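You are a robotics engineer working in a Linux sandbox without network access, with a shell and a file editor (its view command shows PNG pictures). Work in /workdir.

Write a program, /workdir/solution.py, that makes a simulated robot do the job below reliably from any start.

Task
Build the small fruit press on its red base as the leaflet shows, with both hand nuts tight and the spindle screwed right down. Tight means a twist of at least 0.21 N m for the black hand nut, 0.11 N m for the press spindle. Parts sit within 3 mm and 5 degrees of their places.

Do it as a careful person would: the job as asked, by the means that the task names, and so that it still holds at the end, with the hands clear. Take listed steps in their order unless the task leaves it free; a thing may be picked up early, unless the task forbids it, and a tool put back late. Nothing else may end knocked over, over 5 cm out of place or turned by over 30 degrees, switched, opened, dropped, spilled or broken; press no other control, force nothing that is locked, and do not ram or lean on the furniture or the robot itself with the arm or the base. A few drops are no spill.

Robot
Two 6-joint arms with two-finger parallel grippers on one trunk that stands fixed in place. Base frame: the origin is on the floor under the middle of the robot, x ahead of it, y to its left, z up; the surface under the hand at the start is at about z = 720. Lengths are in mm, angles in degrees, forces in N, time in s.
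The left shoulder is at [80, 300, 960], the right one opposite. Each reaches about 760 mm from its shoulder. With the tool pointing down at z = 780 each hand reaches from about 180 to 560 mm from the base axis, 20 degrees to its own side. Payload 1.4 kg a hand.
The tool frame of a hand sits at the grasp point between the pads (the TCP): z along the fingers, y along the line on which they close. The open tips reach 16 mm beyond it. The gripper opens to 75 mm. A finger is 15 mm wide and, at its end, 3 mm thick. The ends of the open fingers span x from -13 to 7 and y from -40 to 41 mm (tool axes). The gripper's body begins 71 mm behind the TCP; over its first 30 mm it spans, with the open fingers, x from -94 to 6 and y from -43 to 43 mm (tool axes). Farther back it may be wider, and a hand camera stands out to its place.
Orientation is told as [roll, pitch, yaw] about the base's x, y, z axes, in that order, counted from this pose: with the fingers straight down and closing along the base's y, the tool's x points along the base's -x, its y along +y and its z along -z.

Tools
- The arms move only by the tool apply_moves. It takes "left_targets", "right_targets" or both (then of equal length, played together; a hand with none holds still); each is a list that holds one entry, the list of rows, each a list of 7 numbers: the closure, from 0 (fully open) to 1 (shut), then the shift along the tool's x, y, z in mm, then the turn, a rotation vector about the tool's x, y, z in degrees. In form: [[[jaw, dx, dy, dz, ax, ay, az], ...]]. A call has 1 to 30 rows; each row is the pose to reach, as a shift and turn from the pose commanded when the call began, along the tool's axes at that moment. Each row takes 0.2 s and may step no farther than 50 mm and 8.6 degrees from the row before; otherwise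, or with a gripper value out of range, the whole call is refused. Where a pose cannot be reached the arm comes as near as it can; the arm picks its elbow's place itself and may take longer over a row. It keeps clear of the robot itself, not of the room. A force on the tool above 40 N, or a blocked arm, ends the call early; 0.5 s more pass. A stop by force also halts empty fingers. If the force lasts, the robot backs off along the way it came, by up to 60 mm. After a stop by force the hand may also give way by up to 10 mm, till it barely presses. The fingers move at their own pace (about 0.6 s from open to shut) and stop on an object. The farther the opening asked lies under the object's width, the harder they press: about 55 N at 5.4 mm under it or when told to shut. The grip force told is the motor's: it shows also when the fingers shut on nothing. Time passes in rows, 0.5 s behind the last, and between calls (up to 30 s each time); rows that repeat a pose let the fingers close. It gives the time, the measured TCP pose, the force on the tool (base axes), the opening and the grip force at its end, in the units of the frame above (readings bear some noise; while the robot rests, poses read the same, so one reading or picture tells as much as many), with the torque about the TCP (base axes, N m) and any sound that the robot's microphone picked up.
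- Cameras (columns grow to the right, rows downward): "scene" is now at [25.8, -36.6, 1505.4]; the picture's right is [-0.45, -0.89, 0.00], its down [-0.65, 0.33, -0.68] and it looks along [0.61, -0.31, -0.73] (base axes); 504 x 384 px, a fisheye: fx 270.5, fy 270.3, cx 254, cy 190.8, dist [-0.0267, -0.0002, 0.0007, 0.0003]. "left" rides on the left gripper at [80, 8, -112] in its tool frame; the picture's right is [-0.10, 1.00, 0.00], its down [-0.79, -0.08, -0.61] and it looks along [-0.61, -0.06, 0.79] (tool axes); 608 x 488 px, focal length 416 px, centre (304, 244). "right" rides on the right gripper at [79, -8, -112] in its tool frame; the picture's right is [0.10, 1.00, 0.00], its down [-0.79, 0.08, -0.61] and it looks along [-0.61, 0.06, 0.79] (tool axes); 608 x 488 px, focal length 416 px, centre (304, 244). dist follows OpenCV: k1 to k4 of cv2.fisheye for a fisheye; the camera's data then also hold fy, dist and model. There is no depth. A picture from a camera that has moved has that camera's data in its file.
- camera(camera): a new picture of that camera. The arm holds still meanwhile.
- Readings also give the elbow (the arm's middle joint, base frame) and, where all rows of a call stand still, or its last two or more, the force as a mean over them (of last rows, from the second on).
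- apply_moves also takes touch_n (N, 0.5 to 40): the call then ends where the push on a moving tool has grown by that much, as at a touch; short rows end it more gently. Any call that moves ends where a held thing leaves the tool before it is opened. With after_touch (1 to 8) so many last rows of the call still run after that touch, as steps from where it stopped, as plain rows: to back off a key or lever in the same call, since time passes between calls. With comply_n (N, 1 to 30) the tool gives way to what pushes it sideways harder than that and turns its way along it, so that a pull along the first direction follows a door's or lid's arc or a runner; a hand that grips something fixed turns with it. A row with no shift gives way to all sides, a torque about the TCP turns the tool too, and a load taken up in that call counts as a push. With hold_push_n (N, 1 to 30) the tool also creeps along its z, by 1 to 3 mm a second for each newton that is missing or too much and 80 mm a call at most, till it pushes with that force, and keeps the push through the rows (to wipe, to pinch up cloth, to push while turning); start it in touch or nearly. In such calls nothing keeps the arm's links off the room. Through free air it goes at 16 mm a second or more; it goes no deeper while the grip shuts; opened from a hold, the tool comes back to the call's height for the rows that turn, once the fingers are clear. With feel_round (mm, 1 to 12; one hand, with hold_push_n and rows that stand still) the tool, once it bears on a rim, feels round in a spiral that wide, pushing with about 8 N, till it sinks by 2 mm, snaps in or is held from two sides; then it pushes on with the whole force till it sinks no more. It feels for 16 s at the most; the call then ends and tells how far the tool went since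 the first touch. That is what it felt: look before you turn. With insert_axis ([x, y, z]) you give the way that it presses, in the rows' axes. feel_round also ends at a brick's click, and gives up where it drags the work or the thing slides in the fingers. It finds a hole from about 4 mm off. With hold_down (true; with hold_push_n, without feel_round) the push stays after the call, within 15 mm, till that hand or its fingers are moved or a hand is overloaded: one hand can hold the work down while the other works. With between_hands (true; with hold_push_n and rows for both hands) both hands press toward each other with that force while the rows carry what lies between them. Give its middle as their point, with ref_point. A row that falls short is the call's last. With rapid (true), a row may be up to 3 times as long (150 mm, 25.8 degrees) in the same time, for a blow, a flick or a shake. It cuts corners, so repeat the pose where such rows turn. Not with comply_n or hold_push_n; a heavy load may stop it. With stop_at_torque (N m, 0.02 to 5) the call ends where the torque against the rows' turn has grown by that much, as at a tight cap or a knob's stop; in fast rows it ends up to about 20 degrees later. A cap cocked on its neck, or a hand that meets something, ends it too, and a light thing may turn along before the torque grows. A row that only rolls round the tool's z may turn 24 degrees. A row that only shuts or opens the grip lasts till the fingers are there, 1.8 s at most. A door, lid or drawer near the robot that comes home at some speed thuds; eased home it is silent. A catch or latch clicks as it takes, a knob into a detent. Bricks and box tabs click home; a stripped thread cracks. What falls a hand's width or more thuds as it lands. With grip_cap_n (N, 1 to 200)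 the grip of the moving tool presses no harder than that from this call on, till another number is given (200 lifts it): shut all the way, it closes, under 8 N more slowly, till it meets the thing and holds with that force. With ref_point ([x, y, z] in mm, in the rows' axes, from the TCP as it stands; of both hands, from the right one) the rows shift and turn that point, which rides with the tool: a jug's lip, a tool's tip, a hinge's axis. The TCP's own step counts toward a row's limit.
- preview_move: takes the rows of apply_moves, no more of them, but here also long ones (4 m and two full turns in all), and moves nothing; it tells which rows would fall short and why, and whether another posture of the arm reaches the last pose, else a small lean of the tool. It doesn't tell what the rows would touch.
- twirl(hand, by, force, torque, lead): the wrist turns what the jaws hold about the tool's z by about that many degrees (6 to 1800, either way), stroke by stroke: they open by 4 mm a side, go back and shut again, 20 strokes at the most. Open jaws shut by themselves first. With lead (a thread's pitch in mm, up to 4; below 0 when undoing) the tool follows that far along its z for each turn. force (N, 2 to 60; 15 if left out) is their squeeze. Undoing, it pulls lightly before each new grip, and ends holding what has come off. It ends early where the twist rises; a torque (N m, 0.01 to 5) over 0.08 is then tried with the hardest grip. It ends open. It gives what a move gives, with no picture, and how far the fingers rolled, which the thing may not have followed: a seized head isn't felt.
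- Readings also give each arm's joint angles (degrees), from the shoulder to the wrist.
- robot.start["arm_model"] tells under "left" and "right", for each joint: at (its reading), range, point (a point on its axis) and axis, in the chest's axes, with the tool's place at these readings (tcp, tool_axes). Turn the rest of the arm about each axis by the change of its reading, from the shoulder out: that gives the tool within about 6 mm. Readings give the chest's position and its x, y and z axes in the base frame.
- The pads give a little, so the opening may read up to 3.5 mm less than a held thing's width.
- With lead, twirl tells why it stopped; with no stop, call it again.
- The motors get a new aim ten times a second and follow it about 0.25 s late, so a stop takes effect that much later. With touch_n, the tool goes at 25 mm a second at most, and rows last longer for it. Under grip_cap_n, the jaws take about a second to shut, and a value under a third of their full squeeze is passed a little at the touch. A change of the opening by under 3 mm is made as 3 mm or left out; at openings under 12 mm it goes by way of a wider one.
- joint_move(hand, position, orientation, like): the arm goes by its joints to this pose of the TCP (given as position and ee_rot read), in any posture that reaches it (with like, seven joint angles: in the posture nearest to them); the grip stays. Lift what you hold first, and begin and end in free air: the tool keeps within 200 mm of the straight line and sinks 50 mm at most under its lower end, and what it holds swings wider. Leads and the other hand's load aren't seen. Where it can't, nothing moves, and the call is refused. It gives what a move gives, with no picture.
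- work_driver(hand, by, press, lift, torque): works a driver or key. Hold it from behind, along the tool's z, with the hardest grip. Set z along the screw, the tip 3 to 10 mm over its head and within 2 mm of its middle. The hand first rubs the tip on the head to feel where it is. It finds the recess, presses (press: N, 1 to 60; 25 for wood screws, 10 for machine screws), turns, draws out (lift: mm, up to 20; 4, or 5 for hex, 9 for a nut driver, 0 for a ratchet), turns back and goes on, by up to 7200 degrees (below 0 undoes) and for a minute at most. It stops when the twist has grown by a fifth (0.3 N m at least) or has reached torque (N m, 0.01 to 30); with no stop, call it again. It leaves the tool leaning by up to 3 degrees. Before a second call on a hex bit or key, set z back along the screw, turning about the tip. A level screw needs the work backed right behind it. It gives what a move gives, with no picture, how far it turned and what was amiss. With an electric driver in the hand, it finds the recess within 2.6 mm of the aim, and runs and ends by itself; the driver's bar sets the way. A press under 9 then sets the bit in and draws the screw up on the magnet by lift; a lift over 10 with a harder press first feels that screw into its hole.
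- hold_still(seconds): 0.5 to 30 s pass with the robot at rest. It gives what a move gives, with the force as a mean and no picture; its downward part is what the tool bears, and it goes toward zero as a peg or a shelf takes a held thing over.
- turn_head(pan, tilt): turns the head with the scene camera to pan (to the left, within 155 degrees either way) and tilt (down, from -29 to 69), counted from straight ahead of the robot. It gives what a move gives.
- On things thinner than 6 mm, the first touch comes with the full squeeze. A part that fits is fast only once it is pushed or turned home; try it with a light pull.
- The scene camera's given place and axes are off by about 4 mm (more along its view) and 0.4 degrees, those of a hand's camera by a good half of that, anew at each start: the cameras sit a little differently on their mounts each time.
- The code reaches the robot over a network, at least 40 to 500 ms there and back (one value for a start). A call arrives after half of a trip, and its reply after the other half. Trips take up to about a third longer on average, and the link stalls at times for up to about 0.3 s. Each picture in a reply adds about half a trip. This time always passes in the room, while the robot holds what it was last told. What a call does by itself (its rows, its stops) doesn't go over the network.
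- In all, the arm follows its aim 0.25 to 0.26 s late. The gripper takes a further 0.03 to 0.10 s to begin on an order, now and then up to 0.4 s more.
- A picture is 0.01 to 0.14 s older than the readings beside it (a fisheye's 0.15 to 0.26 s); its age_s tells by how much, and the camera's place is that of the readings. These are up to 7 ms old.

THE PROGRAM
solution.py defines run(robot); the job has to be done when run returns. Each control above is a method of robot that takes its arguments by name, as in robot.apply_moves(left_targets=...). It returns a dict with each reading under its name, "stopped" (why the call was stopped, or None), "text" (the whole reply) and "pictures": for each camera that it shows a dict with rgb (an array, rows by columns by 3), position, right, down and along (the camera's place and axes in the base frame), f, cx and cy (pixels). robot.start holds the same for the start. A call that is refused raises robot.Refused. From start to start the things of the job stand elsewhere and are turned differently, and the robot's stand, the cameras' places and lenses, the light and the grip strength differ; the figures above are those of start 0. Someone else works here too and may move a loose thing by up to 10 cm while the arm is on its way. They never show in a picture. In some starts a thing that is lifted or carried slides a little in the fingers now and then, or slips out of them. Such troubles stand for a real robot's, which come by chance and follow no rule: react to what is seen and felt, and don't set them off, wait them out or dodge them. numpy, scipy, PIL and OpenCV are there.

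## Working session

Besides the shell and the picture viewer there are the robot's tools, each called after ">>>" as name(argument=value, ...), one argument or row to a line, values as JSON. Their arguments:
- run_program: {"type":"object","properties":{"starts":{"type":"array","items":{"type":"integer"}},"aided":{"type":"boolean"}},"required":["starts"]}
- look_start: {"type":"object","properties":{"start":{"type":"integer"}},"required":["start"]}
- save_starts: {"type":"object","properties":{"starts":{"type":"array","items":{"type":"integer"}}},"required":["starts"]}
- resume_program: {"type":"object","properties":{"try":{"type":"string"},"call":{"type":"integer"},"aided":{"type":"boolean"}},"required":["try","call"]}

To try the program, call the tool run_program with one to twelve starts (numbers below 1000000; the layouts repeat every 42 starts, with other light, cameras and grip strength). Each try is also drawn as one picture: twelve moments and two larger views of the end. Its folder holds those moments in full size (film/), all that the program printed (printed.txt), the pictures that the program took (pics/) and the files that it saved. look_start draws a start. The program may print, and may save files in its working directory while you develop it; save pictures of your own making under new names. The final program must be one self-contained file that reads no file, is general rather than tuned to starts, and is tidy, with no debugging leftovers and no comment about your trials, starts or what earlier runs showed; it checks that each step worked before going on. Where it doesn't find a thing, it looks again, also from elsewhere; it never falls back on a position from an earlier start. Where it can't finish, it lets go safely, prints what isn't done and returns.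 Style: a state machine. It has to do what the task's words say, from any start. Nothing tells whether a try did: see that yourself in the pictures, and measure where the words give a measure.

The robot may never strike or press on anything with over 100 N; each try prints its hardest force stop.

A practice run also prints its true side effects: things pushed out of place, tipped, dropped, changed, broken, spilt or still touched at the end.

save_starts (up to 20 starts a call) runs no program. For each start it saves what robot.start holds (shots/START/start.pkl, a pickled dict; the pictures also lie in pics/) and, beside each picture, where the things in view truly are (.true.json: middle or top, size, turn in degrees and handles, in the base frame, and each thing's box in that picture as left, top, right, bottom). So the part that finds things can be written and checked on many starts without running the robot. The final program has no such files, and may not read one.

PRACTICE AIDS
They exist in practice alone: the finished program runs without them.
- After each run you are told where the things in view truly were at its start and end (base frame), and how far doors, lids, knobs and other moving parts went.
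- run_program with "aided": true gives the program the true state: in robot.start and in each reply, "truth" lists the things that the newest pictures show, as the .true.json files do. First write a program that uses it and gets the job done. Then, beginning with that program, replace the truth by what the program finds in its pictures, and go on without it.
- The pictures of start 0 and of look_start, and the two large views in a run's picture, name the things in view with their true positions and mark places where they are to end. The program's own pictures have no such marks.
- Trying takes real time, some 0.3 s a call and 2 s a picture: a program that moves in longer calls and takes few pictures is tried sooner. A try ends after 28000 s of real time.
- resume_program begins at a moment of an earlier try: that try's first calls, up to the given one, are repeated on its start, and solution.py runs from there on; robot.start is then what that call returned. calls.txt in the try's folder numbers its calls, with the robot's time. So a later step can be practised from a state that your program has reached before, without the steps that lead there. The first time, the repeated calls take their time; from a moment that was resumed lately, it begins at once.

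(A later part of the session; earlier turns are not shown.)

```bash
cd /workdir; cat src/a_geom.py src/b_shape.py src/c_parts.py
```

```text
import contextlib
import itertools

import cv2
import numpy as np
from scipy.ndimage import maximum_filter
from scipy.optimize import linear_sum_assignment
from scipy.spatial import ConvexHull
from scipy.spatial.transform import Rotation

# ---------------------------------------------------------------- rigid motions (mm, degrees)

X, Y, Z = np.eye(3)
DOWNWARD = np.diag([-1.0, 1.0, -1.0])


def unit(v):
    return v / np.maximum(np.linalg.norm(v, axis=-1, keepdims=True), 1e-12)


def rot(vector):
    return cv2.Rodrigues(np.radians(np.asarray(vector, float)))[0]


def rotvec(matrix):
    return Rotation.from_matrix(matrix[:3, :3]).as_rotvec(degrees=True)


def pose(position=(0, 0, 0), rotation=None):
    frame = np.eye(4)
    frame[:3, 3] = position
    if rotation is not None:
        frame[:3, :3] = rotation
    return frame


def upright(x, y, z, yaw=0.0):
    return pose((x, y, z), rot(Z * yaw))


def twist(vector):
    """The motion given by a shift and a rotation vector."""
    return pose(vector[:3], rot(vector[3:6]))


def untwist(frame):
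    return np.r_[frame[:3, 3], rotvec(frame)]


def inv(frame):
    return pose(-frame[:3, :3].T @ frame[:3, 3], frame[:3, :3].T)


def carry(frame, points):
    return np.asarray(points, float) @ frame[:3, :3].T + frame[:3, 3]


def shifted(frame, vector):
    return pose(frame[:3, 3] + vector, frame[:3, :3])


def turned(frame, vector, point):
    """The frame after a turn about a point of the frame it is given in."""
    return pose(point, rot(vector)) @ pose(-np.asarray(point, float)) @ frame


def yaw_of(frame):
    return np.degrees(np.arctan2(frame[1, 0], frame[0, 0]))


def lean_of(frame):
    return np.degrees(np.arccos(np.clip(frame[2, 2], -1, 1)))


def wrap(angle, period=360.0):
    return (angle + period / 2) % period - period / 2


def compass(angles):
    angles = np.radians(angles)
    return np.stack([np.cos(angles), np.sin(angles), np.zeros_like(angles)], -1)


# ---------------------------------------------------------------- shapes

ANY = np.zeros(3)
LIGHTER = unit(np.ones(3))
DARKER = -LIGHTER
REDDER = unit(np.array([0.5, -1.0, -0.3]))


class Shape:
    """Edge samples to be found in pictures, and convex solids that hide things and may be hit.

    Each sample has a tangent, a direction towards its own face, and the tint by which that face
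    differs from what lies across the edge. A sample with a radius lies on a rod's outline.
    """

    def __init__(self):
        self.points, self.tangents, self.sides, self.tints = (np.zeros((0, 3)) for _ in range(4))
        self.radii = np.zeros(0)
        self.solids = []

    def add(self, points, tangents, sides, tint, radius=0.0):
        for name, value in zip(("points", "tangents", "sides", "tints"), (points, tangents, sides, tint)):
            setattr(self, name, np.vstack([getattr(self, name), np.broadcast_to(value, points.shape)]))
        self.radii = np.r_[self.radii, np.full(len(points), radius)]

    def line(self, a, b, side, tint, count, radius=0.0):
        a, b = np.asarray(a, float), np.asarray(b, float)
        share = (np.arange(count)[:, None] + 0.75) / (count + 0.5)
        self.add(a + share * (b - a), unit(b - a), side, tint, radius)

    def rectangle(self, frame, half_x, half_y, tint, counts, inside=True):
        """The four edges of a rectangle; counts are the samples along x and along y."""
        for sign in (1, -1):
            way = -sign if inside else sign
            ends = carry(frame, [(-half_x, sign * half_y, 0), (half_x, sign * half_y, 0)])
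            self.line(*ends, way * frame[:3, 1], tint, counts[0])
            ends = carry(frame, [(sign * half_x, -half_y, 0), (sign * half_x, half_y, 0)])
            self.line(*ends, way * frame[:3, 0], tint, counts[1])

    def circle(self, centre, radius, tint, count, inside=True, axes=np.eye(3)):
        out = compass((np.arange(count) + 0.5) * 360 / count) @ axes.T
        self.add(np.asarray(centre, float) + radius * out, np.cross(axes[:, 2], out), -out if inside else out, tint)

    def outline(self, a, b, radius, tint, count):
        for sign in (1, -1):
            self.line(a, b, ANY, tint, count, sign * radius)

    def hull(self, corners):
        corners = np.asarray(corners, float)
        planes = np.unique(np.round(ConvexHull(corners).equations, 4), axis=0)
        middle = corners.mean(0)
        self.solids.append((planes, middle, np.linalg.norm(corners - middle, axis=1).max()))

    def box(self, frame, half_x, half_y, low, high):
        self.hull(carry(frame, list(itertools.product((-half_x, half_x), (-half_y, half_y), (low, high)))))

    def drum(self, x, y, radius, low, high):
        ring = radius * compass(np.arange(0, 360, 22.5)) + (x, y, 0)
        self.hull(np.vstack([ring + low * Z, ring + high * Z]))

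    def tube(self, inner, outer, low, high):
        for angle in range(0, 360, 15):
            ends = compass(np.array([angle, angle + 15.0]))
            self.hull([r * e + z * Z for r in (inner * 1.009, outer) for e in ends for z in (low, high)])

    def capsule(self, a, b, radius):
        ball = radius * unit(np.array([way for way in itertools.product((-1.0, 0, 1), repeat=3) if any(way)]))
        self.hull(np.vstack([a + ball, b + ball]))

    def cover(self, points, eye, margin=-0.25):
        """How far along the way from each point to the eye this shape's surface lies; 0 if the way is free."""
        shares = np.zeros(len(points))
        rays = eye - points
        ways = unit(rays)
        for planes, middle, radius in self.solids:
            near = np.flatnonzero(np.linalg.norm(np.cross(ways, middle - eye), axis=1) < radius + max(margin, 0))
            if len(near):
                height = points[near] @ planes[:, :3].T + planes[:, 3] - margin
                rate = rays[near] @ planes[:, :3].T
                cut = -height / np.where(np.abs(rate) < 1e-9, 1e-9, rate)
                enter = np.where(rate <= -1e-9, cut, 0).max(1)
                leave = np.minimum(np.where(rate > -1e-9, cut, 1).min(1), 1)
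                shares[near] = np.maximum(shares[near], leave * (np.maximum(enter, 0) < leave))
        return shares

    def distance(self, points, beyond=40.0):
        """A lower bound of each point's distance from the shape, negative inside it."""
        least = np.full(len(points), beyond)
        for planes, middle, radius in self.solids:
            near = np.flatnonzero(((points - middle) ** 2).sum(1) < (radius + beyond) ** 2)
            if len(near):
                least[near] = np.minimum(least[near], (points[near] @ planes[:, :3].T + planes[:, 3]).max(1))
        return least

    @property
    def middle(self):
        return (self.points.min(0) + self.points.max(0)) / 2

    def seen_from(self, eye):
        """The samples and their sides, with the rods' outlines as they lie for this eye."""
        points, sides = self.points.copy(), self.sides.copy()
        rods = self.radii != 0
        axis, radius = self.tangents[rods], self.radii[rods, None]
        toward = eye - points[rods]
        toward -= axis * (toward * axis).sum(1, keepdims=True)
        share = np.minimum(np.abs(radius) / np.linalg.norm(toward, axis=1, keepdims=True), 0.99)
        out = np.sign(radius) * np.cross(axis, unit(toward)) * np.sqrt(1 - share ** 2) + unit(toward) * share
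        points[rods] += np.abs(radius) * out
        sides[rods] = -out
        return points, sides


# ---------------------------------------------------------------- the kit (each frame at the part's foot)

TABLE = 720.0
FLOOR = 26.0
POCKET_RADIUS = 64.0
POST = 105.0
SHOULDER = 175.0
STEM_TOP = 129.3
BAR_HEIGHT = 18.0
HANDLE = 63.0
SLOT_STEP = 43.0
SLOTS = [pose((SLOT_STEP * slot, 0, 8)) for slot in range(-2, 3)]


def make_base():
    shape = Shape()
    for angle in range(0, 360, 36):
        frame = upright(0, 0, 0, angle)
        out, along = frame[:3, 0], frame[:3, 1]
        for radius, way in ((54.3, 1), (56.5, -1), (71.55, 1), (73.6, -1)):
            shape.line(*carry(frame, [(radius, -15, 49.2), (radius, 15, 49.2)]), way * out, LIGHTER, 7)
        shape.line(*carry(frame, [(54.65, -15, 25.05), (54.65, 15, 25.05)]), Z, DARKER, 5)
        for sign, (width, way) in itertools.product((1, -1), ((15.7, 1), (18.35, -1))):
            ends = carry(frame, [(59, sign * width, 47), (70, sign * width, 47)])
            shape.line(*ends, sign * way * along, LIGHTER, 3)
        for sign in (1, -1):
            shape.box(frame @ pose((POCKET_RADIUS, sign * 17.0, 0)), 9, 1.33, 20, 47)
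            shape.box(frame @ pose((POCKET_RADIUS + sign * 8.6, 0, 0)), 1.05, 15.6, 20, 49.2)
    shape.circle((0, 0, 37.15), 89, ANY, 72)
    shape.circle((0, 0, 37.15), 84.7, LIGHTER, 72, inside=False)
    shape.tube(84.7, 89, 18, 37.15)
    shape.box(pose((-97, 0, 0)), 11.5, 12.5, 18, 35.5)
    shape.rectangle(pose((0, 0, 18.15)), 94.55, 124.05, ANY, (16, 20))
    shape.box(np.eye(4), 94.55, 124.05, 0, 18.15)
    for y in (POST, -POST):
        shape.outline((0, y, 28), (0, y, 172), 8.67, DARKER, 22)
        shape.circle((0, y, 174.05), 8.67, DARKER, 12)
        shape.outline((0, y, 178), (0, y, 198), 4.95, ANY, 5)
        shape.circle((0, y, 200.45), 4.95, ANY, 8)
        shape.drum(0, y, 8.67, 18, 174.05)
        shape.drum(0, y, 4.95, 174.05, 200.45)
    return shape


def make_stave():
    shape = Shape()
    for a, b in itertools.product((1, -1), repeat=2):
        shape.line((a * 5.9, b * 15.45, 0), (a * 5.9, b * 15.45, 94.6), ANY, ANY, 20)
        shape.line((a * 5.9, b * 15.45, 94.6), (a * 3.1, b * 15.45, 100), ANY, ANY, 4)
    for a in (1, -1):
        for x, z in ((5.9, 94.6), (3.1, 100), (5.9, 0)):
            shape.line((a * x, -15.45, z), (a * x, 15.45, z), ANY, ANY, 7)
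        for x, z in ((3.1, 100), (5.9, 0)):
            shape.line((-x, a * 15.45, z), (x, a * 15.45, z), ANY, ANY, 4)
    shape.hull([(a * x, b * 15.45, z) for a in (1, -1) for b in (1, -1) for x, z in ((5.9, 0), (5.9, 94.6), (3.1, 100))])
    return shape


def make_rack():
    shape = Shape()
    ends = [-105] + [SLOT_STEP * slot + side * 6.5 for slot in range(-2, 3) for side in (-1, 1)] + [105]
    for low, high in zip(ends[::2], ends[1::2]):
        block = pose(((low + high) / 2, 0, 26))
        shape.rectangle(block, (high - low) / 2, 21, LIGHTER, (4, 6))
        shape.box(block, (high - low) / 2, 21, -18, 0)
    shape.box(np.eye(4), 105, 22, 0, 8)
    return shape


def make_full_rack():
    shape, stave = make_rack(), make_stave()
    for slot in SLOTS:
        shape.add(carry(slot, stave.points), stave.tangents, stave.sides, ANY)
        shape.box(slot, 5.9, 15.45, 0, 97)
    return shape


def make_hoop():
    shape = Shape()
    shape.circle((0, 0, 20), 76.5, DARKER, 60)
    shape.circle((0, 0, 0), 76.5, ANY, 60)
    shape.circle((0, 0, 20), 60.8, ANY, 60, inside=False)
    shape.circle((0, 0, 0), 74, ANY, 60, inside=False)
    shape.tube(60.8, 76.5, 15, 20)
    shape.tube(73.8, 76.5, 0, 20)
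    return shape


def make_plunger():
    shape = Shape()
    for radius, z, count in ((52, 2.5, 40), (52, 15.6, 40), (50, 17.7, 40), (13.9, 17.7, 16), (13.9, STEM_TOP, 20),
                             (6.2, STEM_TOP, 12), (4.8, 139, 12)):
        shape.circle((0, 0, z), radius, ANY, count)
    shape.outline((0, 0, 18), (0, 0, STEM_TOP), 13.9, ANY, 24)
    shape.outline((0, 0, STEM_TOP), (0, 0, 137.5), 6.2, ANY, 3)
    shape.drum(0, 0, 52, 0, 15.6)
    shape.drum(0, 0, 13.9, 15.6, STEM_TOP)
    shape.drum(0, 0, 6.2, STEM_TOP, 137.5)
    return shape


def make_cap():
    shape = Shape()
    shape.circle((0, 0, 0), 15, ANY, 32)
    shape.circle((0, 0, 0), 6.8, ANY, 20)
    shape.circle((0, 0, 14), 14.1, ANY, 32)
    shape.outline((0, 0, 0), (0, 0, 13), 15, ANY, 5)
    shape.drum(0, 0, 15, 0, 13.2)
    return shape


def make_bar():
    shape = Shape()
    shape.rectangle(pose((0, 0, BAR_HEIGHT)), 122, 16.85, ANY, (40, 8))
    shape.rectangle(pose(0.8 * Z), 122, 16.85, ANY, (40, 8))
    for x, radius in ((POST, 5.45), (-POST, 5.45), (0, 6.45)):
        shape.circle((x, 0, BAR_HEIGHT), radius, DARKER, 16)
    shape.box(np.eye(4), 122, 17, 0, BAR_HEIGHT)
    return shape


def make_nut():
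    shape = Shape()
    shape.circle((0, 0, 6), 16, ANY, 32)
    shape.circle((0, 0, 20), 15.9, ANY, 32)
    shape.circle((0, 0, 20), 5.1, ANY, 16)
    shape.circle((0, 0, 0), 5.1, ANY, 16)
    shape.circle((0, 0, 0), 11, ANY, 24)
    shape.outline((0, 0, 6), (0, 0, 20), 16, DARKER, 5)
    shape.drum(0, 0, 16, 6, 20)
    shape.drum(0, 0, 11, 0, 6)
    return shape


def make_spindle():
    shape = Shape()
    shape.circle((0, 0, 54), 13.8, ANY, 28)
    shape.circle((0, 0, 72), 13.8, ANY, 28)
    shape.outline((0, 0, 54), (0, 0, 72), 13.8, DARKER, 6)
    shape.outline((0, 0, 2), (0, 0, 54), 5.9, ANY, 14)
    for sign in (1, -1):
        shape.outline((sign * 14, 0, HANDLE), (sign * 34.5, 0, HANDLE), 5.9, DARKER, 8)
    shape.drum(0, 0, 13.8, 54, 72)
    shape.drum(0, 0, 5.9, 0, 54)
    shape.hull([(x, 5.9 * y, HANDLE + 5.9 * z) for y, z, _ in compass(np.arange(0, 360, 30)) for x in (-36, 36)])
    return shape


def make_holder():
    shape = Shape()
    shape.drum(0, 0, 16, 0, 25)
    return shape


def make_fingers(opening):
    """The fingers' outline, as the hand's own camera sees it, in the tool's frame."""
    shape = Shape()
    for sign in (1, -1):
        tip, knee, root, back_tip, back_root = (
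            (x, sign * (opening / 2 + y), z) for x, y, z in
            ((6.3, 2.4, 15), (6.3, 7.45, -12.67), (6.3, 22.26, -48), (-9.5, 0.5, 15), (-47, 1.75, -33)))
        shape.line(tip, knee, -sign * Y, DARKER, 10)
        shape.line(knee, root, -sign * Y, DARKER, 14)
        shape.line(back_tip, back_root, sign * Y, DARKER, 14)
    return shape


def finger_sections(opening):
    """For each finger, the corners of its cross-sections from the tip back."""
    sections = ((15.5, -8.5, 2.4), (-12.7, -31, 7.5), (-48, -64, 22.3), (-64, -74, 23))
    return np.array([[[(x, sign * (opening / 2 + y), z) for x, y in ((6.3, 0), (6.3, thick), (back, thick), (back, 0))]
                      for z, back, thick in sections] for sign in (1, -1)])


def make_gripper(opening):
    shape = Shape()
    for finger in finger_sections(opening):
        shape.hull(finger[:2].reshape(-1, 3))
        shape.hull(finger[1:].reshape(-1, 3))
    shape.box(pose((-42, 0, 0)), 52, 45, -100, -60)
    return shape


def make_hand(opening):
    """The gripper with its wrist and its camera."""
    shape = make_gripper(opening)
    shape.capsule((-44, 0, -115), (-44, 0, -170), 42)
    shape.capsule((0, 0, -130), (84, 0, -118), 20)
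    return shape
```

```bash
cd /workdir; cat src/d_view.py src/e_chain.py
```

```text
# ---------------------------------------------------------------- finding shapes in pictures

EDGE_STRENGTH = 0.035
BINS = 16


class View:
    """One picture with its lens."""

    def __init__(self, picture):
        self.rgb = cv2.GaussianBlur(np.asarray(picture["rgb"], np.float32), (0, 0), 0.6)
        self.height, self.width = self.rgb.shape[:2]
        self.focal = np.array([picture["f"], picture.get("fy", picture["f"])])
        self.centre = np.array([picture["cx"], picture["cy"]]) - 0.5
        self.bend = picture["dist"] if picture.get("model") == "fisheye" else None
        axes = np.array([picture[key] for key in ("right", "down", "along")], float).T
        self.told = pose(picture["position"], Rotation.from_matrix(axes).as_matrix())
        self.floor = 0.2 * float(self.rgb.mean())
        self.maps = {}

    def project(self, points):
        flat = points[..., :2] / np.maximum(points[..., 2:], 1.0)
        if self.bend is not None:
            r = np.maximum(np.linalg.norm(flat, axis=-1, keepdims=True), 1e-9)
            angle = np.arctan(r)
            flat = flat / r * angle * (1 + sum(k * angle ** (2 * i + 2) for i, k in enumerate(self.bend)))
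        return flat * self.focal + self.centre

    def within(self, pixels, border=3):
        return ((pixels > border) & (pixels < (self.width - 1 - border, self.height - 1 - border))).all(-1)

    def colours(self, pixels):
        pixels = np.asarray(pixels, np.float32)
        grid = pixels.reshape(len(pixels), -1, 2)
        found = cv2.remap(self.rgb, grid, None, cv2.INTER_LINEAR, borderMode=cv2.BORDER_REPLICATE)
        return found.reshape(pixels.shape[:-1] + (3,))

    def edges(self, c, s, tint=ANY):
        """How much each pixel looks like an edge of this tint whose normal is (c, s)."""
        if "slopes" not in self.maps:
            level = cv2.GaussianBlur(self.rgb.mean(2), (0, 0), 2)[..., None] + self.floor
            self.maps["slopes"] = [cv2.Sobel(self.rgb, cv2.CV_32F, 1 - i, i) / 8 / level for i in (0, 1)]
        gx, gy = self.maps["slopes"]
        across, along = gx * c + gy * s, gy * c - gx * s
        if tint.any():
            across, along = across @ tint.astype(np.float32), np.abs(along @ tint.astype(np.float32))
        else:
            across, along = np.linalg.norm(across, axis=2), np.linalg.norm(along, axis=2)
        clean = np.maximum(across - 1.5 * along, 0)
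        return clean / (clean + 2 * EDGE_STRENGTH)

    def edge_map(self, tint, sector):
        key = (tuple(tint), sector if tint.any() else sector % (BINS // 2))
        if key not in self.maps:
            normal = compass(sector * 360.0 / BINS)[:2].astype(np.float32)
            self.maps[key] = cv2.GaussianBlur(self.edges(*normal, tint), (0, 0), 1.0)
        return self.maps[key]


class Trace:
    """The visible edge samples of a shape in a view.

    The shape's frame and those of the screens, (shape, frame, margin), are in the camera's frame.
    """

    def __init__(self, view, shape, frame, screens=(), border=3):
        self.view = view
        eye = inv(frame)[:3, 3]
        points, sides = shape.seen_from(eye)
        placed = carry(frame, points)
        pixels = view.project(placed)
        along = view.project(carry(frame, points + 0.5 * shape.tangents)) - pixels
        scale = 0.5 * view.focal[0] / np.linalg.norm(placed, axis=1)
        keep = (placed[:, 2] > 20) & view.within(pixels, border) & (np.linalg.norm(along, axis=1) > 0.2 * scale)
        keep[keep] = shape.cover(points[keep], eye) == 0
        for screen, where, margin in screens:
            back = inv(where)
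            keep[keep] = screen.cover(carry(back, placed[keep]), back[:3, 3], margin) == 0
        normals = unit(along)[:, ::-1] * (1, -1)
        own = view.project(carry(frame, points + 0.5 * sides)) - pixels
        normals *= np.where((own * normals).sum(1) < 0, -1, 1)[:, None]
        self.points, self.pixels, self.normals = points[keep], pixels[keep], normals[keep]
        self.tints = shape.tints[keep]

    def offsets(self, frame):
        """How far each sample moves along its normal when the shape goes to this frame."""
        return ((self.view.project(carry(frame, self.points)) - self.pixels) * self.normals).sum(1)

    def scan(self, reach):
        """Finds the edges that cross each sample's normal."""
        steps = np.arange(-np.ceil(reach) - 1.0, np.ceil(reach) + 1.01, 0.5)
        if not len(self.points):
            self.places = self.strengths = np.zeros((0, 1))
            return
        line = self.pixels[:, None] + steps[:, None] * self.normals[:, None]
        beside = (self.normals[:, ::-1] * (1, -1))[:, None]
        profile = sum(self.view.colours(line + k * beside) for k in (-1.5, -0.5, 0.5, 1.5)) / 4
        slope = profile[:, 2:] - profile[:, :-2]
        slope[:, 1:-1] = (slope[:, :-2] + 2 * slope[:, 1:-1] + slope[:, 2:]) / 4
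        signed = self.tints.any(1)[:, None]
        slope = np.where(signed, (slope * self.tints[:, None]).sum(2), np.linalg.norm(slope, axis=2))
        before, here, after = slope[:, :-2], slope[:, 1:-1], slope[:, 2:]
        peak = (here > before) & (here >= after) & (here > 0)
        self.places = steps[2:-2] + 0.25 * (before - after) / np.minimum(before - 2 * here + after, -1e-6) * peak
        self.strengths = peak * here / (profile[:, 2:-2].mean(2) + self.view.floor)

    def match(self, offsets, spread):
        """The likeliest edge for each sample, and the weight it deserves."""
        merit = self.strengths / (self.strengths + 4 * EDGE_STRENGTH)
        best = (merit * np.exp(-0.5 * ((self.places - offsets[:, None]) / spread) ** 2)).argmax(1)
        rows = np.arange(len(best))
        places, strengths = self.places[rows, best], self.strengths[rows, best]
        weights = np.clip(strengths / EDGE_STRENGTH - 0.4, 0, 1)
        return places, weights * np.maximum(1 - ((places - offsets) / (2.5 * spread)) ** 2, 0) ** 2

    def votes(self, reach):
        """The mean edge response for every shift of the samples by up to reach pixels."""
        total = np.zeros((2 * reach + 1, 2 * reach + 1), np.float32)
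        sectors = np.round(np.arctan2(self.normals[:, 1], self.normals[:, 0]) * BINS / (2 * np.pi)).astype(int)
        for (u, v), tint, sector in zip(np.round(self.pixels).astype(int), self.tints, sectors % BINS):
            left, top = max(u - reach, 0), max(v - reach, 0)
            part = self.view.edge_map(tint, sector)[top:max(v + reach + 1, 0), left:max(u + reach + 1, 0)]
            left, top = left - u + reach, top - v + reach
            total[top:top + part.shape[0], left:left + part.shape[1]] += part
        return total / max(len(self.pixels), 1)


class Fit:
    """Adjusts parameters, under a Gaussian prior about zero, till shapes lie on a view's edges.

    scene(parameters) gives the shapes' frames in the camera's frame; the shapes hide each other.
    """

    def __init__(self, view, shapes, scene, sigma, screens=(), start=None):
        self.view, self.shapes, self.scene, self.screens = view, shapes, scene, list(screens)
        self.sigma = np.asarray(sigma, float)
        self.x = np.zeros(len(self.sigma)) if start is None else np.array(start, float)
        self.covariance = np.diag(self.sigma ** 2)
        self.found = self.expected = np.zeros(len(shapes))

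    def traces(self, border=3):
        frames = self.scene(self.x)
        bodies = [(shape, frame, -0.25) for shape, frame in zip(self.shapes, frames)]
        return [Trace(self.view, shape, frame, bodies[:i] + bodies[i + 1:] + self.screens, border)
                for i, (shape, frame, _) in enumerate(bodies)]

    def slopes(self, measure):
        here = measure(self.x)
        return here, np.array([(measure(self.x + 0.01 * e) - here) / 0.01 for e in np.eye(len(self.x))]).T

    def step(self, slopes, misses, weights):
        normal = slopes.T @ (slopes * weights[:, None]) + np.diag(self.sigma ** -2)
        self.covariance = np.linalg.inv(normal)
        self.x = self.x + self.covariance @ (slopes.T @ (weights * misses) - self.x / self.sigma ** 2)

    def search(self, reach, starts=None, which=0):
        """Slides one shape over the picture from each start and moves it to the best place."""
        best = (-1.0, self.x, None, None)
        for start in [self.x] if starts is None else starts:
            self.x = np.array(start, float)
            trace = self.traces()[which]
            if len(trace.points) >= 8:
                votes = trace.votes(reach)
                v, u = np.unravel_index(votes.argmax(), votes.shape)
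                if votes[v, u] > best[0]:
                    best = (float(votes[v, u]), self.x, trace, np.array([u, v]) - reach)
        score, self.x, trace, shift = best
        if trace is not None:
            goal = (trace.pixels + shift).ravel()
            for _ in range(3):
                here, slopes = self.slopes(
                    lambda x: self.view.project(carry(self.scene(x)[which], trace.points)).ravel())
                self.step(slopes, goal - here, np.full(len(goal), 10.0 / len(goal)))
        return score

    def refine(self, spreads=(3.0, 1.5, 0.8, 0.6)):
        for spread in spreads:
            traces = self.traces()
            for trace in traces:
                trace.scan(2.5 * spread + 1)

            def measure(x):
                return np.concatenate([t.offsets(frame) for t, frame in zip(traces, self.scene(x))])

            for _ in range(4):
                pairs = [t.match(t.offsets(frame), spread) for t, frame in zip(traces, self.scene(self.x))]
                places, weights = (np.concatenate(column) for column in zip(*pairs))
                here, slopes = self.slopes(measure)
                self.step(slopes, places - here, weights / (2 * spread) ** 2)
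        self.found = np.array([(weights > 0.3).sum() for _, weights in pairs])
        self.expected = np.array([len(weights) for _, weights in pairs])
        return self

    @property
    def share(self):
        """For each shape, the part of its visible samples that lie on edges."""
        return self.found / np.maximum(self.expected, 1)


# ---------------------------------------------------------------- arm kinematics and calibration

LEVER = np.array([1, 1, 1, 200, 200, 200.0])


class Chain:
    """An arm's kinematics as its motors tell them. Works on stacks of joint vectors."""

    def __init__(self, start, side):
        model = start["arm_model"][side]
        chest = pose(start["chest position"], Rotation.from_matrix(np.transpose(start["chest axes"])).as_matrix())
        real = np.linalg.norm(model["axis"], axis=1) > 0.5
        self.rest = np.array(model["at"])[real]
        self.low, self.high = (np.array(model["range"])[real] + (1, -1)).T
        self.points = carry(chest, np.array(model["point"])[real])
        self.axes = unit(np.array(model["axis"])[real] @ chest[:3, :3].T)
        self.tool = chest @ pose(model["tcp"], Rotation.from_matrix(np.transpose(model["tool_axes"])).as_matrix())
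        upper, lower = unit(np.diff(self.points[1:4], axis=0))
        self.straight = self.rest[2] - np.degrees(np.arccos(upper @ lower))

    def links(self, joints):
        """The tool's frames, and the joints' axes and points."""
        angles = np.radians(np.atleast_2d(joints) - self.rest)[..., None, None]
        frame = np.tile(np.eye(4), (len(angles), 1, 1))
        axes, points = [], []
        for i, (axis, point) in enumerate(zip(self.axes, self.points)):
            axes.append(frame[:, :3, :3] @ axis)
            points.append(frame[:, :3, :3] @ point + frame[:, :3, 3])
            spin = np.zeros((4, 4))
            spin[:3, :3] = np.cross(np.eye(3), axis)
            spin[:3, 3] = np.cross(point, axis)
            frame = frame @ (np.eye(4) + np.sin(angles[:, i]) * spin + (1 - np.cos(angles[:, i])) * (spin @ spin))
        return frame @ self.tool, np.stack(axes, 1), np.stack(points, 1)

    def forward(self, joints):
        frames = self.links(joints)[0]
        return frames if np.ndim(joints) > 1 else frames[0]

    def solve(self, frames, seed):
        """The joints nearest to the seed for each frame, and by how much they miss it."""
        goals = np.reshape(frames, (-1, 4, 4))
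        joints = np.array(np.broadcast_to(seed, (len(goals), 6)), float)
        miss = np.full(len(goals), np.inf)
        for _ in range(30):
            busy = np.flatnonzero(miss > 0.01)
            if not len(busy):
                break
            tool, axes, points = self.links(joints[busy])
            turn = Rotation.from_matrix(goals[busy, :3, :3] @ tool[:, :3, :3].transpose(0, 2, 1)).as_rotvec()
            error = np.hstack([goals[busy, :3, 3] - tool[:, :3, 3], turn]) * LEVER
            miss[busy] = np.linalg.norm(error, axis=1)
            rates = np.concatenate([np.cross(axes, tool[:, None, :3, 3] - points), axes], 2) * LEVER
            step = np.linalg.solve(rates @ rates.transpose(0, 2, 1) + 25 * np.eye(6), rates @ error[..., None])
            step = np.degrees(step[..., 0])
            step /= np.maximum(np.abs(step).max(1, keepdims=True) / 25, 1)
            joints[busy] = np.clip(joints[busy] + step, self.low, self.high)
        return (joints, miss) if np.ndim(frames) > 2 else (joints[0], miss[0])

    def slack(self, joints):
        """How many degrees the tightest joint has left; at the elbow, 1.5 mm left to stretch count as one."""
        stretch = 0.013 * np.maximum(joints[..., 2] - self.straight, 0) ** 2
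        return np.minimum(np.minimum(joints - self.low, self.high - joints).min(-1), stretch) - 3

    def weight(self, joints):
        """The rough torque of the arm's own weight on each joint."""
        tool, axes, points = self.links(joints)
        hand = tool[:, :3, 3] + tool[:, :3, :3] @ (-40, 0, -100)
        masses = [(1.4, (points[:, 1] + points[:, 2]) / 2), (1.0, (points[:, 2] + points[:, 3]) / 2),
                  (0.45, points[:, 4]), (0.4, points[:, 5]), (0.75, hand)]
        torque = np.zeros((len(tool), 6))
        for link, (mass, place) in enumerate(masses, 2):
            levers = np.cross(place[:, None] - points[:, :link], -Z)
            torque[:, :link] += 0.00981 * mass * (axes[:, :link] * levers).sum(2)
        return torque


class Calibration:
    """Where the hand and its camera truly are, learnt from pictures of the press's base.

    Parameters: joint offsets, joint scale errors, sag under weight, the arm's footing, the hand's seat.
    """

    SIGMA = np.r_[1.5, 1.5, 1.5, 3, 3, 3, [0.3] * 6, 0.01, 0.08, 0.2, 0.3, 0.2, 0.01, 8, 8, 5, 0.8, 0.8, 0.5,
                  1, 1, 1, 0.2, 0.2, 0.2]
    SCATTER = np.array([0.4, 0.4, 0.4, 0.07, 0.07, 0.07])

    def __init__(self, chain, mount):
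        self.chain, self.mount = chain, mount
        self.x = np.zeros(len(self.SIGMA))
        self.covariance = np.diag(self.SIGMA ** 2)
        self.sightings = []

    def bends(self, joints, x):
        sag = self.chain.weight(joints) - (0, 8.5, 5.6, 0.5, 0, 0)
        return x[:6] + x[6:12] * np.radians(joints - self.chain.rest) + x[12:18] * sag

    def footing(self, x):
        return pose(self.chain.points[0]) @ twist(x[18:24]) @ pose(-self.chain.points[0])

    def true(self, joints, x=None):
        """The tool's true frames for joints as they are read."""
        x = self.x if x is None else x
        frames = self.footing(x) @ self.chain.forward(joints + self.bends(np.atleast_2d(joints), x)) @ twist(x[24:])
        return frames if np.ndim(joints) > 1 else frames[0]

    def joints(self, frames, seed):
        """The joints to be read when the tool truly is at these frames, and the misses."""
        goals = inv(self.footing(self.x)) @ np.reshape(frames, (-1, 4, 4)) @ inv(twist(self.x[24:]))
        bent, miss = self.chain.solve(goals, seed)
        joints = bent - self.bends(bent - self.bends(bent, self.x), self.x)
        return (joints, miss) if np.ndim(frames) > 2 else (joints[0], miss[0])

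    def misses(self, joints, cameras, x):
        off = np.linalg.inv(cameras) @ self.true(joints, x) @ self.mount
        return np.hstack([off[:, :3, 3], Rotation.from_matrix(off[:, :3, :3]).as_rotvec(degrees=True)])

    def doubt(self, joints):
        """For each joint vector, the standard deviations of the camera's pose, as a twist in its own frame."""
        joints = np.atleast_2d(joints)
        cameras = self.true(joints) @ self.mount
        slopes = np.stack([self.misses(joints, cameras, x) for x in self.x + 0.01 * np.eye(len(self.x))], 2) / 0.01
        return np.sqrt((slopes @ self.covariance * slopes).sum(2) + self.SCATTER ** 2)

    def learn(self, joints, camera, covariance):
        """Adds a measured camera pose and fits the parameters anew."""
        weight = np.linalg.cholesky(np.linalg.inv(covariance + np.diag(self.SCATTER ** 2))).T
        self.sightings.append((joints, camera, weight))
        joints, cameras, weights = (np.array(column) for column in zip(*self.sightings))

        def weighed(x):
            return (weights @ self.misses(joints, cameras, x)[..., None])[..., 0]

        for turn in range(3):
            here = weighed(self.x)
            trust = np.repeat(1 / np.sqrt(1 + (turn > 0) * (here ** 2).sum(1) / 16), 6)
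            slopes = np.array([weighed(x) - here for x in self.x + 0.01 * np.eye(len(self.x))]) / 0.01
            slopes = slopes.reshape(len(self.x), -1) * trust
            self.covariance = np.linalg.inv(slopes @ slopes.T + np.diag(self.SIGMA ** -2))
            self.x = self.x - self.covariance @ (slopes @ (trust * here.ravel()) + self.x / self.SIGMA ** 2)


class Friction:
    """How far each joint's command must lead the joint: a droop, and a drag in the way it moves."""

    def __init__(self):
        self.state = np.c_[np.zeros(6), (0.28, 0.3, 0.15, 0.2, 0.3, 0.2)]
        self.covariance = np.tile(np.diag([0.3, 0.1]) ** 2, (6, 1, 1))

    def bounded(self, lead):
        droop, drag = self.state.T
        return np.clip(lead, droop - drag, droop + drag)

    def lead(self, lead, step):
        """The lead that a step of the joints calls for, given the lead before it."""
        droop, drag = self.state.T
        return lead + (droop + drag * np.sign(step) - lead) * np.minimum(np.abs(step) / 0.12, 1)

    def learn(self, lead, step):
        """Takes in the lead seen after a move through free air that ended with this step."""
        self.covariance += np.diag([0.07, 0.015]) ** 2
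        for joint in np.flatnonzero(np.abs(step) > 0.15):
            slope = np.array([1, np.sign(step[joint])])
            spread = self.covariance[joint] @ slope
            gain = spread / (slope @ spread + 0.13 ** 2)
            self.state[joint] += gain * np.clip(lead[joint] - slope @ self.state[joint], -1.2, 1.2)
            self.covariance[joint] -= np.outer(gain, spread)
        self.state[:, 1] = np.clip(self.state[:, 1], 0.05, 0.8)
```

```bash
cd /workdir; cat src/f_arm.py
```

```text
# ---------------------------------------------------------------- the room as far as it is known, and the arms

CLUTTER = 140.0
GEAR_PLAY = 0.1
STIFFNESS = np.array([1.4, 1.4, 1.4, 0.175, 0.175, 0.175])


class Trouble(Exception):
    """A step did not go as it should."""


class Stopped(Trouble):
    """A move ended early."""


class Thing:
    def __init__(self, name, shape, frame, built=False):
        self.name, self.shape, self.frame, self.built = name, shape, frame, built

    @property
    def fallen(self):
        return lean_of(self.frame) > 5


class Room:
    """The things found so far. Whatever lies beyond the kit's area counts as occupied, and so does
    the area itself, up to the height of the clutter, till it has been surveyed."""

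    def __init__(self):
        body = Shape()
        body.box(np.eye(4), 180, 400, TABLE, 858)
        body.box(np.eye(4), 122, 400, 858, 930)
        for y in (300, -300):
            body.drum(65, y, 65, 930, 1000)
        self.things, self.base = [Thing("robot", body, np.eye(4), True)], None
        self.far = self.right = self.left = 0.0
        self.clutter = CLUTTER
        self.flat_places = []

    def set_base(self, frame):
        self.base = Thing("base", make_base(), frame, True)
        self.things.insert(0, self.base)
        self.far, self.right, self.left = frame[0, 3] + 245, frame[1, 3] - 420, frame[1, 3] + 420

    def named(self, name):
        return [thing for thing in self.things if thing.name == name]

    def loose(self, name):
        return [thing for thing in self.named(name) if not thing.built]

    def add(self, thing):
        """Takes in a thing that was found, and widens the kit's area so that it lies within."""
        self.things.append(thing)
        x, y, _ = thing.frame[:3, 3]
        self.far, self.right, self.left = max(self.far, x + 60), min(self.right, y - 70), max(self.left, y + 70)

    def clearance(self, points, ignore=(), others=()):
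        flat = points.reshape(-1, 3)
        x, y, z = flat.T
        least = np.maximum(np.minimum(self.far - x, np.minimum(self.left - y, y - self.right)), z - TABLE - 240)
        least = np.minimum(np.maximum(least, 260 - x), z - TABLE - self.clutter)
        for thing in (*self.things, *others):
            if thing not in ignore:
                least = np.minimum(least, thing.shape.distance(carry(inv(thing.frame), flat), 90.0))
        return least.reshape(points.shape[:-1])


def heading(yaw, tilt):
    """The tool's orientation: leaning forward by tilt, with forward turned left by yaw."""
    return rot(Z * yaw) @ rot(-Y * tilt) @ DOWNWARD


def between(a, b, shares):
    """Frames on the straight way from a to b."""
    turn = rotvec(inv(a) @ b)
    return np.array([pose(a[:3, 3] + s * (b[:3, 3] - a[:3, 3]), a[:3, :3] @ rot(s * turn)) for s in shares])


def eased(count):
    """Shares of a way that takes count rows at full pace, with a gentle start and end."""
    pace = np.r_[0.5, np.ones(count - 1), 0.4, 0.1] if count > 1 else np.ones(1)
    return np.cumsum(pace) / pace.sum()


def strides(frames, shift, turn):
    """How many rows of this shift or turn it takes from each frame to the next."""
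    steps = np.array([untwist(inv(a) @ b) for a, b in zip(frames, frames[1:])])
    return np.maximum(np.linalg.norm(steps[:, :3], axis=1) / shift, np.linalg.norm(steps[:, 3:], axis=1) / turn)


def hand_balls(opening):
    """Balls (x, y, z, radius) that stand for the hand in collision checks, in the tool's frame."""
    balls = []
    for finger in finger_sections(opening):
        for near, far, count in zip(finger, finger[1:], (5, 3, 2)):
            for share in np.arange(count) / count:
                ring = near + share * (far - near)
                steps = np.linspace(0, 1, 3 if count == 5 else 6)[:, None]
                for a, b in ((0, 3), (1, 2)):
                    balls += [(*point, 0.08 * max(-point[2] - 5, 0)) for point in ring[a] + steps * (ring[b] - ring[a])]
    balls += [(x, y, -78, 16) for x in np.linspace(-80, -6, 5) for y in np.linspace(-33, 33, 5)]
    balls += [(-44, 0, -115, 40), (-44, 0, -150, 40), (0, 0, -130, 18), (30, 0, -130, 18), (58, 0, -125, 18),
              (84, 0, -118, 20)]
    return np.array(balls)


class Arm:
    """One arm. Its joints are the motors' readings; its frames are true ones."""

    def __init__(self, robot, side, room):
        self.robot, self.side, self.room = robot, side, room
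        self.chain = Chain(robot.start, side)
        self.outward = np.sign(self.chain.points[0, 1])
        self.joints, self.slop = self.chain.rest, 0.0
        self.note(robot.start)
        self.told_mount = inv(self.chain.forward(self.joints)) @ View(robot.start["pictures"][side]).told
        self.calibration = Calibration(self.chain, self.told_mount)
        self.friction = Friction()
        self.wanted = self.command = self.joints
        self.bias = np.eye(4)
        self.closure, self.snags = 0.0, []
        self.partner = self.load = self.grip = self.origin = self.in_hand = self.as_taken = None

    def note(self, reply):
        rotation = Rotation.from_euler("xyz", reply[self.side + "_ee_rot"], degrees=True).as_matrix() @ DOWNWARD
        self.locate(pose(reply[self.side + "_position"], rotation), np.delete(reply[self.side + "_joint angles"], 2))
        self.opening = reply[self.side + "_opening"]
        self.force = np.array(reply[self.side + "_wrist_force"])
        self.moment = np.array(reply[self.side + "_moment"])

    def locate(self, read, seed):
        """Takes in a read pose. The first joint's link trails its motor within the gear's play."""
        joints = self.chain.solve(read, seed)[0]
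        self.slop = np.clip(joints[0] - self.joints[0], -GEAR_PLAY, GEAR_PLAY)
        joints[0] -= self.slop
        self.joints = joints

    def frame_at(self, joints):
        return self.bias @ self.calibration.true(joints)

    @property
    def tool(self):
        return self.frame_at(self.joints)

    @property
    def eye(self):
        return self.tool @ self.calibration.mount

    def look(self):
        view = View(self.robot.camera(camera=self.side)["pictures"][self.side])
        self.locate(view.told @ inv(self.told_mount), self.joints)
        return view

    def bearing(self, point):
        """The direction from the shoulder to a point."""
        way = point - self.chain.points[0]
        return np.degrees(np.arctan2(way[..., 1], way[..., 0]))

    def reach(self, frames):
        """The joints for each frame, and the degrees they have to spare (negative if out of reach)."""
        joints, miss = self.calibration.joints(frames, self.chain.rest)
        bent = joints + self.calibration.bends(np.atleast_2d(joints), self.calibration.x).reshape(joints.shape)
        return joints, np.where(miss < 0.2, np.minimum(self.chain.slack(joints), self.chain.slack(bent) + 3), -99.0)

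    def body(self, joints, opening):
        """The hand and the forearm as a thing that the other arm has to keep clear of."""
        tools, _, pivots = self.chain.links(joints)
        shape, pivots = make_hand(opening), carry(inv(tools[0]), pivots[0, 2:])
        for a, b in zip(pivots, pivots[1:]):
            shape.capsule(a, b, 50)
        return Thing("arm", shape, self.calibration.true(joints))

    @property
    def others(self):
        return [self.partner.body(self.partner.joints, self.partner.opening)]

    def clearance(self, joints, opening=None, ignore=(), laden=True, others=()):
        """For each joint vector, how far the hand, the forearm and the load stay from the room's things."""
        joints = np.atleast_2d(joints)
        balls = hand_balls(self.opening if opening is None else opening)
        if self.load and laden:
            skin = carry(self.in_hand, self.load.shape.points)
            balls = np.vstack([balls, np.c_[skin, np.abs(self.load.shape.radii)]])
        tools, pivots = self.calibration.true(joints), self.chain.links(joints)[2]
        points = balls[:, :3] @ tools[:, :3, :3].transpose(0, 2, 1) + tools[:, None, :3, 3]
        forearm = pivots[:, 3:4] + np.linspace(0, 0.6, 4)[:, None] * (pivots[:, 2:3] - pivots[:, 3:4])
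        points = np.concatenate([points, forearm, pivots[:, 4:]], 1)
        radii = np.r_[balls[:, 3], [45.0] * 6]
        return (self.room.clearance(points, (self.load, *ignore), others) - radii).min(1)

    def column(self, frame, lowest=0.0):
        """Of the frames straight over this one, the lowest that is high enough and well clear, else the best in reach."""
        rises = np.arange(6, lowest + 150, 10.0)
        frames = np.array([shifted(frame, rise * Z) for rise in rises])
        joints, slack = self.reach(frames)
        count = max(np.cumprod(slack > np.clip(slack[0] - 3, -2, 2)).sum(), 1)
        room, rises = np.minimum(self.clearance(joints[:count]), 25), rises[:count]
        return frames[np.where((room == 25) & (rises >= lowest), 1000 - rises, room + 0.08 * rises).argmax()]

    def send(self, commands, **options):
        """Runs one row for each joint command, or more where the step is long. Raises Stopped if the arm is."""
        commands = np.vstack([self.command, np.clip(commands, self.chain.low, self.chain.high)])
        counts = strides(self.chain.forward(commands), 45, 8).astype(int) + 1
        commands = np.vstack([np.linspace(a, b, count + 1)[1:] for a, b, count in zip(commands, commands[1:], counts)])
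        for first in range(0, len(commands), 20):
            chunk = commands[first:first + 20]
            back = inv(self.chain.forward(self.command))
            rows = [[self.closure, *untwist(back @ frame).tolist()] for frame in self.chain.forward(chunk)]
            reply = self.robot.apply_moves(**{self.side + "_targets": [rows]}, **options)
            self.note(reply)
            self.command = chunk[-1]
            if reply["stopped"] or "out of reach" in reply["text"]:
                self.wanted, self.command = self.joints, self.joints + np.eye(6)[0] * self.slop
                LOG('STOP', reply["stopped"], [l for l in reply["text"].split('\n') if 'reach' in l])
                raise Stopped(f"the {self.side} arm was stopped: {reply['stopped'] or 'out of reach'}")
            if self.load and self.opening < 5:
                raise Stopped(f"the {self.side} hand has lost the {self.load.name}")

    def follow(self, path, free=True, **options):
        """Leads the joints along a path: in free air from where they are, else from where they should be."""
        last = self.joints if free else self.wanted
        lead, commands, run = self.friction.bounded(self.command - last), [], np.zeros(6)
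        for joints in path:
            lead = self.friction.lead(lead, joints - last)
            run = np.where(run * (joints - last) < 0, 0, run) + joints - last
            commands.append(joints + lead)
            last = joints
        self.wanted = last
        self.send(commands, **options)
        if free:
            self.friction.learn(self.command - self.joints, run)

    def bear(self, frames, point, forces):
        """Goes through the frames with the joints strained so that a point of the tool pushes with these forces."""
        path = self.path_through(frames)
        tools, axes, pivots = self.chain.links(path + self.calibration.bends(path, self.calibration.x))
        levers = (tools[:, :3, :3] @ point + tools[:, :3, 3])[:, None] - pivots
        torques = (np.cross(axes, levers) * np.reshape(forces, (-1, 1, 3))).sum(2) / 1000
        self.follow(path + torques / STIFFNESS, False)

    def path_through(self, frames):
        path, miss = self.calibration.joints(inv(self.bias) @ np.asarray(frames), self.joints)
        if miss.max() > 10:
            raise Trouble(f"the {self.side} arm can't reach there")
        return path

    def go(self, goal, pace=22.0, free=True):
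        """Goes straight to the goal, by at most pace mm a row."""
        start = self.tool if free else self.frame_at(self.wanted)
        count = int(strides([start, goal], pace, 6)[0]) + 1
        self.follow(self.path_through(between(start, goal, eased(count))), free)

    def settle(self, goal, within=0.6, pace=22.0, tries=4):
        """Goes to the goal through free air and corrects what is left over."""
        for _ in range(tries):
            self.go(goal, pace)
            if np.abs((self.tool - goal)[:3, 3] * (1, 1, 0.6)).max() < within:
                break

    def route(self, goal):
        """A joint path to the goal by two corners, which are moved about till it keeps clear of the room."""
        start, others = self.joints, self.others
        ends = self.clearance([start, goal], others=others)

        def rated(detour):
            corners = [start, *np.clip(detour + (start, goal), self.chain.low + 4, self.chain.high - 4), goal]
            path = np.vstack([np.linspace(a, b, int(np.abs((b - a) * (1, 1, 1, .5, .5, .4)).max() / 1.5) + 2)
                              for a, b in zip(corners, corners[1:])])
            places = self.chain.forward(path)[:, :3, 3]
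            gone = np.r_[0, np.cumsum(np.linalg.norm(np.diff(places, axis=0), axis=1))]
            wanted = np.minimum(25, np.minimum(ends[0] + 0.15 * gone, ends[1] + 0.15 * (gone[-1] - gone)) - 2)
            return (self.clearance(path, others=others) - np.minimum(wanted, 0.75 * wanted)).min(), detour, path

        lifts = [np.array([0, -1.0, 0, 0.5, 0, 0]) * k for k in (0, 7, 14, 24)] + [np.array([0, -22, 12, 8, 0, 0.0])]
        detours = sorted(map(np.array, itertools.product(lifts, lifts)), key=lambda pair: np.abs(pair).sum())
        best, dice = rated(detours[0]), np.random.default_rng(0)
        for turn in range(1, 150):
            if best[0] >= 0:
                break
            nudge = dice.normal(0, dice.choice((3, 10)), (2, 6)) * (dice.random((2, 1)) < 0.7)
            best = max(best, rated(detours[turn] if turn < len(detours) else best[1] + nudge), key=lambda way: way[0])
        LOG('  route', turn, best[0], ends)
        if best[0] < -8:
            raise Trouble(f"no clear way for the {self.side} arm")
        return best[2]

    def travel(self, goal):
        """Goes to the goal frame by a clear way."""
        joints, slack = self.reach(goal)
        if slack < -4:
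            raise Trouble(f"the {self.side} arm can't reach there")
        path = self.route(joints)
        gone = np.r_[0, np.cumsum(strides(self.chain.forward(path), 32 if self.load else 38, 7) + 1e-9)]
        marks = eased(int(gone[-1]) + 1) * gone[-1]
        self.bias = np.eye(4)
        self.follow(np.array([np.interp(marks, gone, column) for column in path.T]).T)

    def back_from(self, frame, distance, room=-50.0):
        """The frame drawn back along the fingers; less far, or more steeply, where reach or room call for it."""
        shares, lifts = np.array(list(itertools.product((1, 0.8, 0.6, 0.45), (0, 0.5, 1.5, 4)))).T
        ways = shares[:, None] * unit(lifts[:, None] * Z - frame[:3, 2])
        frames = np.array([shifted(frame, distance * way) for way in ways])
        joints, slack = self.reach(frames)
        merits = np.minimum(slack, 0) + np.minimum(self.clearance(joints), room) + 8 * shares - 2 * np.sqrt(lifts)
        return frames[merits.argmax()]

    def back_off(self, distance=45.0):
        self.go(self.back_from(self.tool, distance), 10)

    def relax(self):
        self.follow([self.joints] * 2, False)

    def set_opening(self, opening, **options):
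        """Moves the fingers, with the arm at ease where it is."""
        self.closure = float(np.clip(1 - opening / 75.0, 0, 1))
        self.follow([self.joints] * 3, **options)

    def viewpoint(self, point, yaw, tilt, distance):
        """The tool's frame from which the camera sees the point, beside the fingers, at this distance."""
        spot = self.calibration.mount[:3, 3] + distance * unit(np.array([-0.38, 0, 1]))
        rotation = heading(self.bearing(point) + yaw, tilt)
        return pose(point - rotation @ spot, rotation)

    def lookout(self, point, yaw, tilt, distance):
        """Of the viewpoints that are well in reach and clear, the nearest to the one asked."""
        choices = np.array(list(itertools.product(range(-60, 61, 15), range(0, 45, 5), distance + np.array([-60, -20, 20]))))
        frames = np.array([self.viewpoint(point, *choice) for choice in choices])
        joints, slack = self.reach(frames)
        merit = 3 * np.minimum(slack, 8) + np.minimum(self.clearance(joints, others=self.others), 35)
        return frames[(merit - np.abs(choices - (yaw, tilt, distance)) @ (0.1, 0.2, 0.04)).argmax()]

    def screens(self, ignore=()):
        """Everything that may hide something from the hand's camera."""
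        back, hand = inv(self.eye), inv(self.calibration.mount)
        found = [(make_gripper(self.opening), hand, 1.5)]
        if self.partner.load:
            found.append((make_hand(self.partner.opening), back @ self.partner.tool, 1.5))
        return found + [(thing.shape, hand @ self.in_hand if thing is self.load else back @ thing.frame, 1.5)
                        for thing in self.room.things if thing not in ignore]

    def park(self):
        if self.outward * self.tool[1, 3] < 450 or self.tool[2, 3] < TABLE + 280:
            self.travel(pose((240, self.outward * 480, TABLE + 310), heading(self.outward * 45, 10)))

    def withdraw(self):
        """Parks by a way over whatever may stand about unseen."""
        rise = TABLE + CLUTTER + 30 - self.tool[2, 3]
        if rise > 0 and self.reach(self.column(self.tool, rise))[1] > -2:
            self.go(self.column(self.tool, rise), 15)
        self.park()

    def find_mount(self, view):
        """Finds where the camera sits on the hand, from the fingers' outline."""
        mount = self.told_mount
        fit = Fit(view, [make_fingers(self.opening)], lambda x: [inv(mount @ twist(x))], [2, 2, 3, 0.2, 0.2, 0.2])
        fit.search(20)
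        fit.refine((4, 2, 1, 0.6))
        LOG('mount', fit.x, fit.share)
        if fit.share[0] > 0.8:
            self.calibration.mount = mount @ twist(fit.x)
        return fit.share[0] > 0.8

    def sight_base(self, view):
        """Measures the camera's pose from the base in the view, and from the crossbar once that is on.

        An empty hand that sees enough of it learns from that for good.
        """
        marks = [self.room.base] + [thing for thing in self.room.named("crossbar") if thing.built]
        eye, doubt = self.eye, self.calibration.doubt(self.joints)[0]
        fit = Fit(view, [mark.shape for mark in marks], lambda x: [inv(eye @ twist(x)) @ mark.frame for mark in marks],
                  3 * doubt, self.screens(marks))
        if doubt[3:].max() > 0.4:
            fit.search(70, [(0, 0, 0, 0, 0, roll) for roll in doubt[5] * np.linspace(-2, 2, 5)])
            fit.refine((5, 3))
        fit.refine()
        LOG('  base', self.side, fit.x, fit.found, fit.share)
        if fit.found.sum() < max(20, 0.65 * fit.expected.sum()):
            return False
        if not self.load and fit.found[0] >= 60:
            self.calibration.learn(self.joints, eye @ twist(fit.x), 4 * fit.covariance)
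        self.bias = eye @ twist(fit.x) @ inv(self.calibration.true(self.joints) @ self.calibration.mount)
        return True

    def calibrate(self, count):
        """Looks at the base from the places of which the calibration knows least, till it has so many sightings."""
        centre = self.room.base.frame[:3, 3] + 60 * Z
        frames = np.array([self.viewpoint(centre, yaw, tilt, distance) for yaw in range(-80, 81, 20)
                           for tilt in (5, 15, 25, 35, 45) for distance in (230, 270, 320, 380, 430)])
        joints, slack = self.reach(frames)
        merit = np.where((slack > 8) & (self.clearance(joints) > 35), 0.0, -np.inf)
        choice = (merit - np.abs(joints - self.chain.rest).sum(1) + 3 * self.clearance(joints)).argmax()
        for _ in range(count + 6):
            if len(self.calibration.sightings) >= count:
                return
            if self.calibration.sightings:
                choice = (merit + np.linalg.norm(self.calibration.doubt(joints) / Calibration.SCATTER, axis=1)).argmax()
            merit[choice] = -np.inf
            self.travel(frames[choice])
            view = self.look()
            if self.calibration.mount is not self.told_mount or self.find_mount(view):
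                self.sight_base(view)
            choice = (merit - np.abs(joints - self.joints).sum(1)).argmax()
        raise Trouble(f"the {self.side} hand's camera did not find the base")
```

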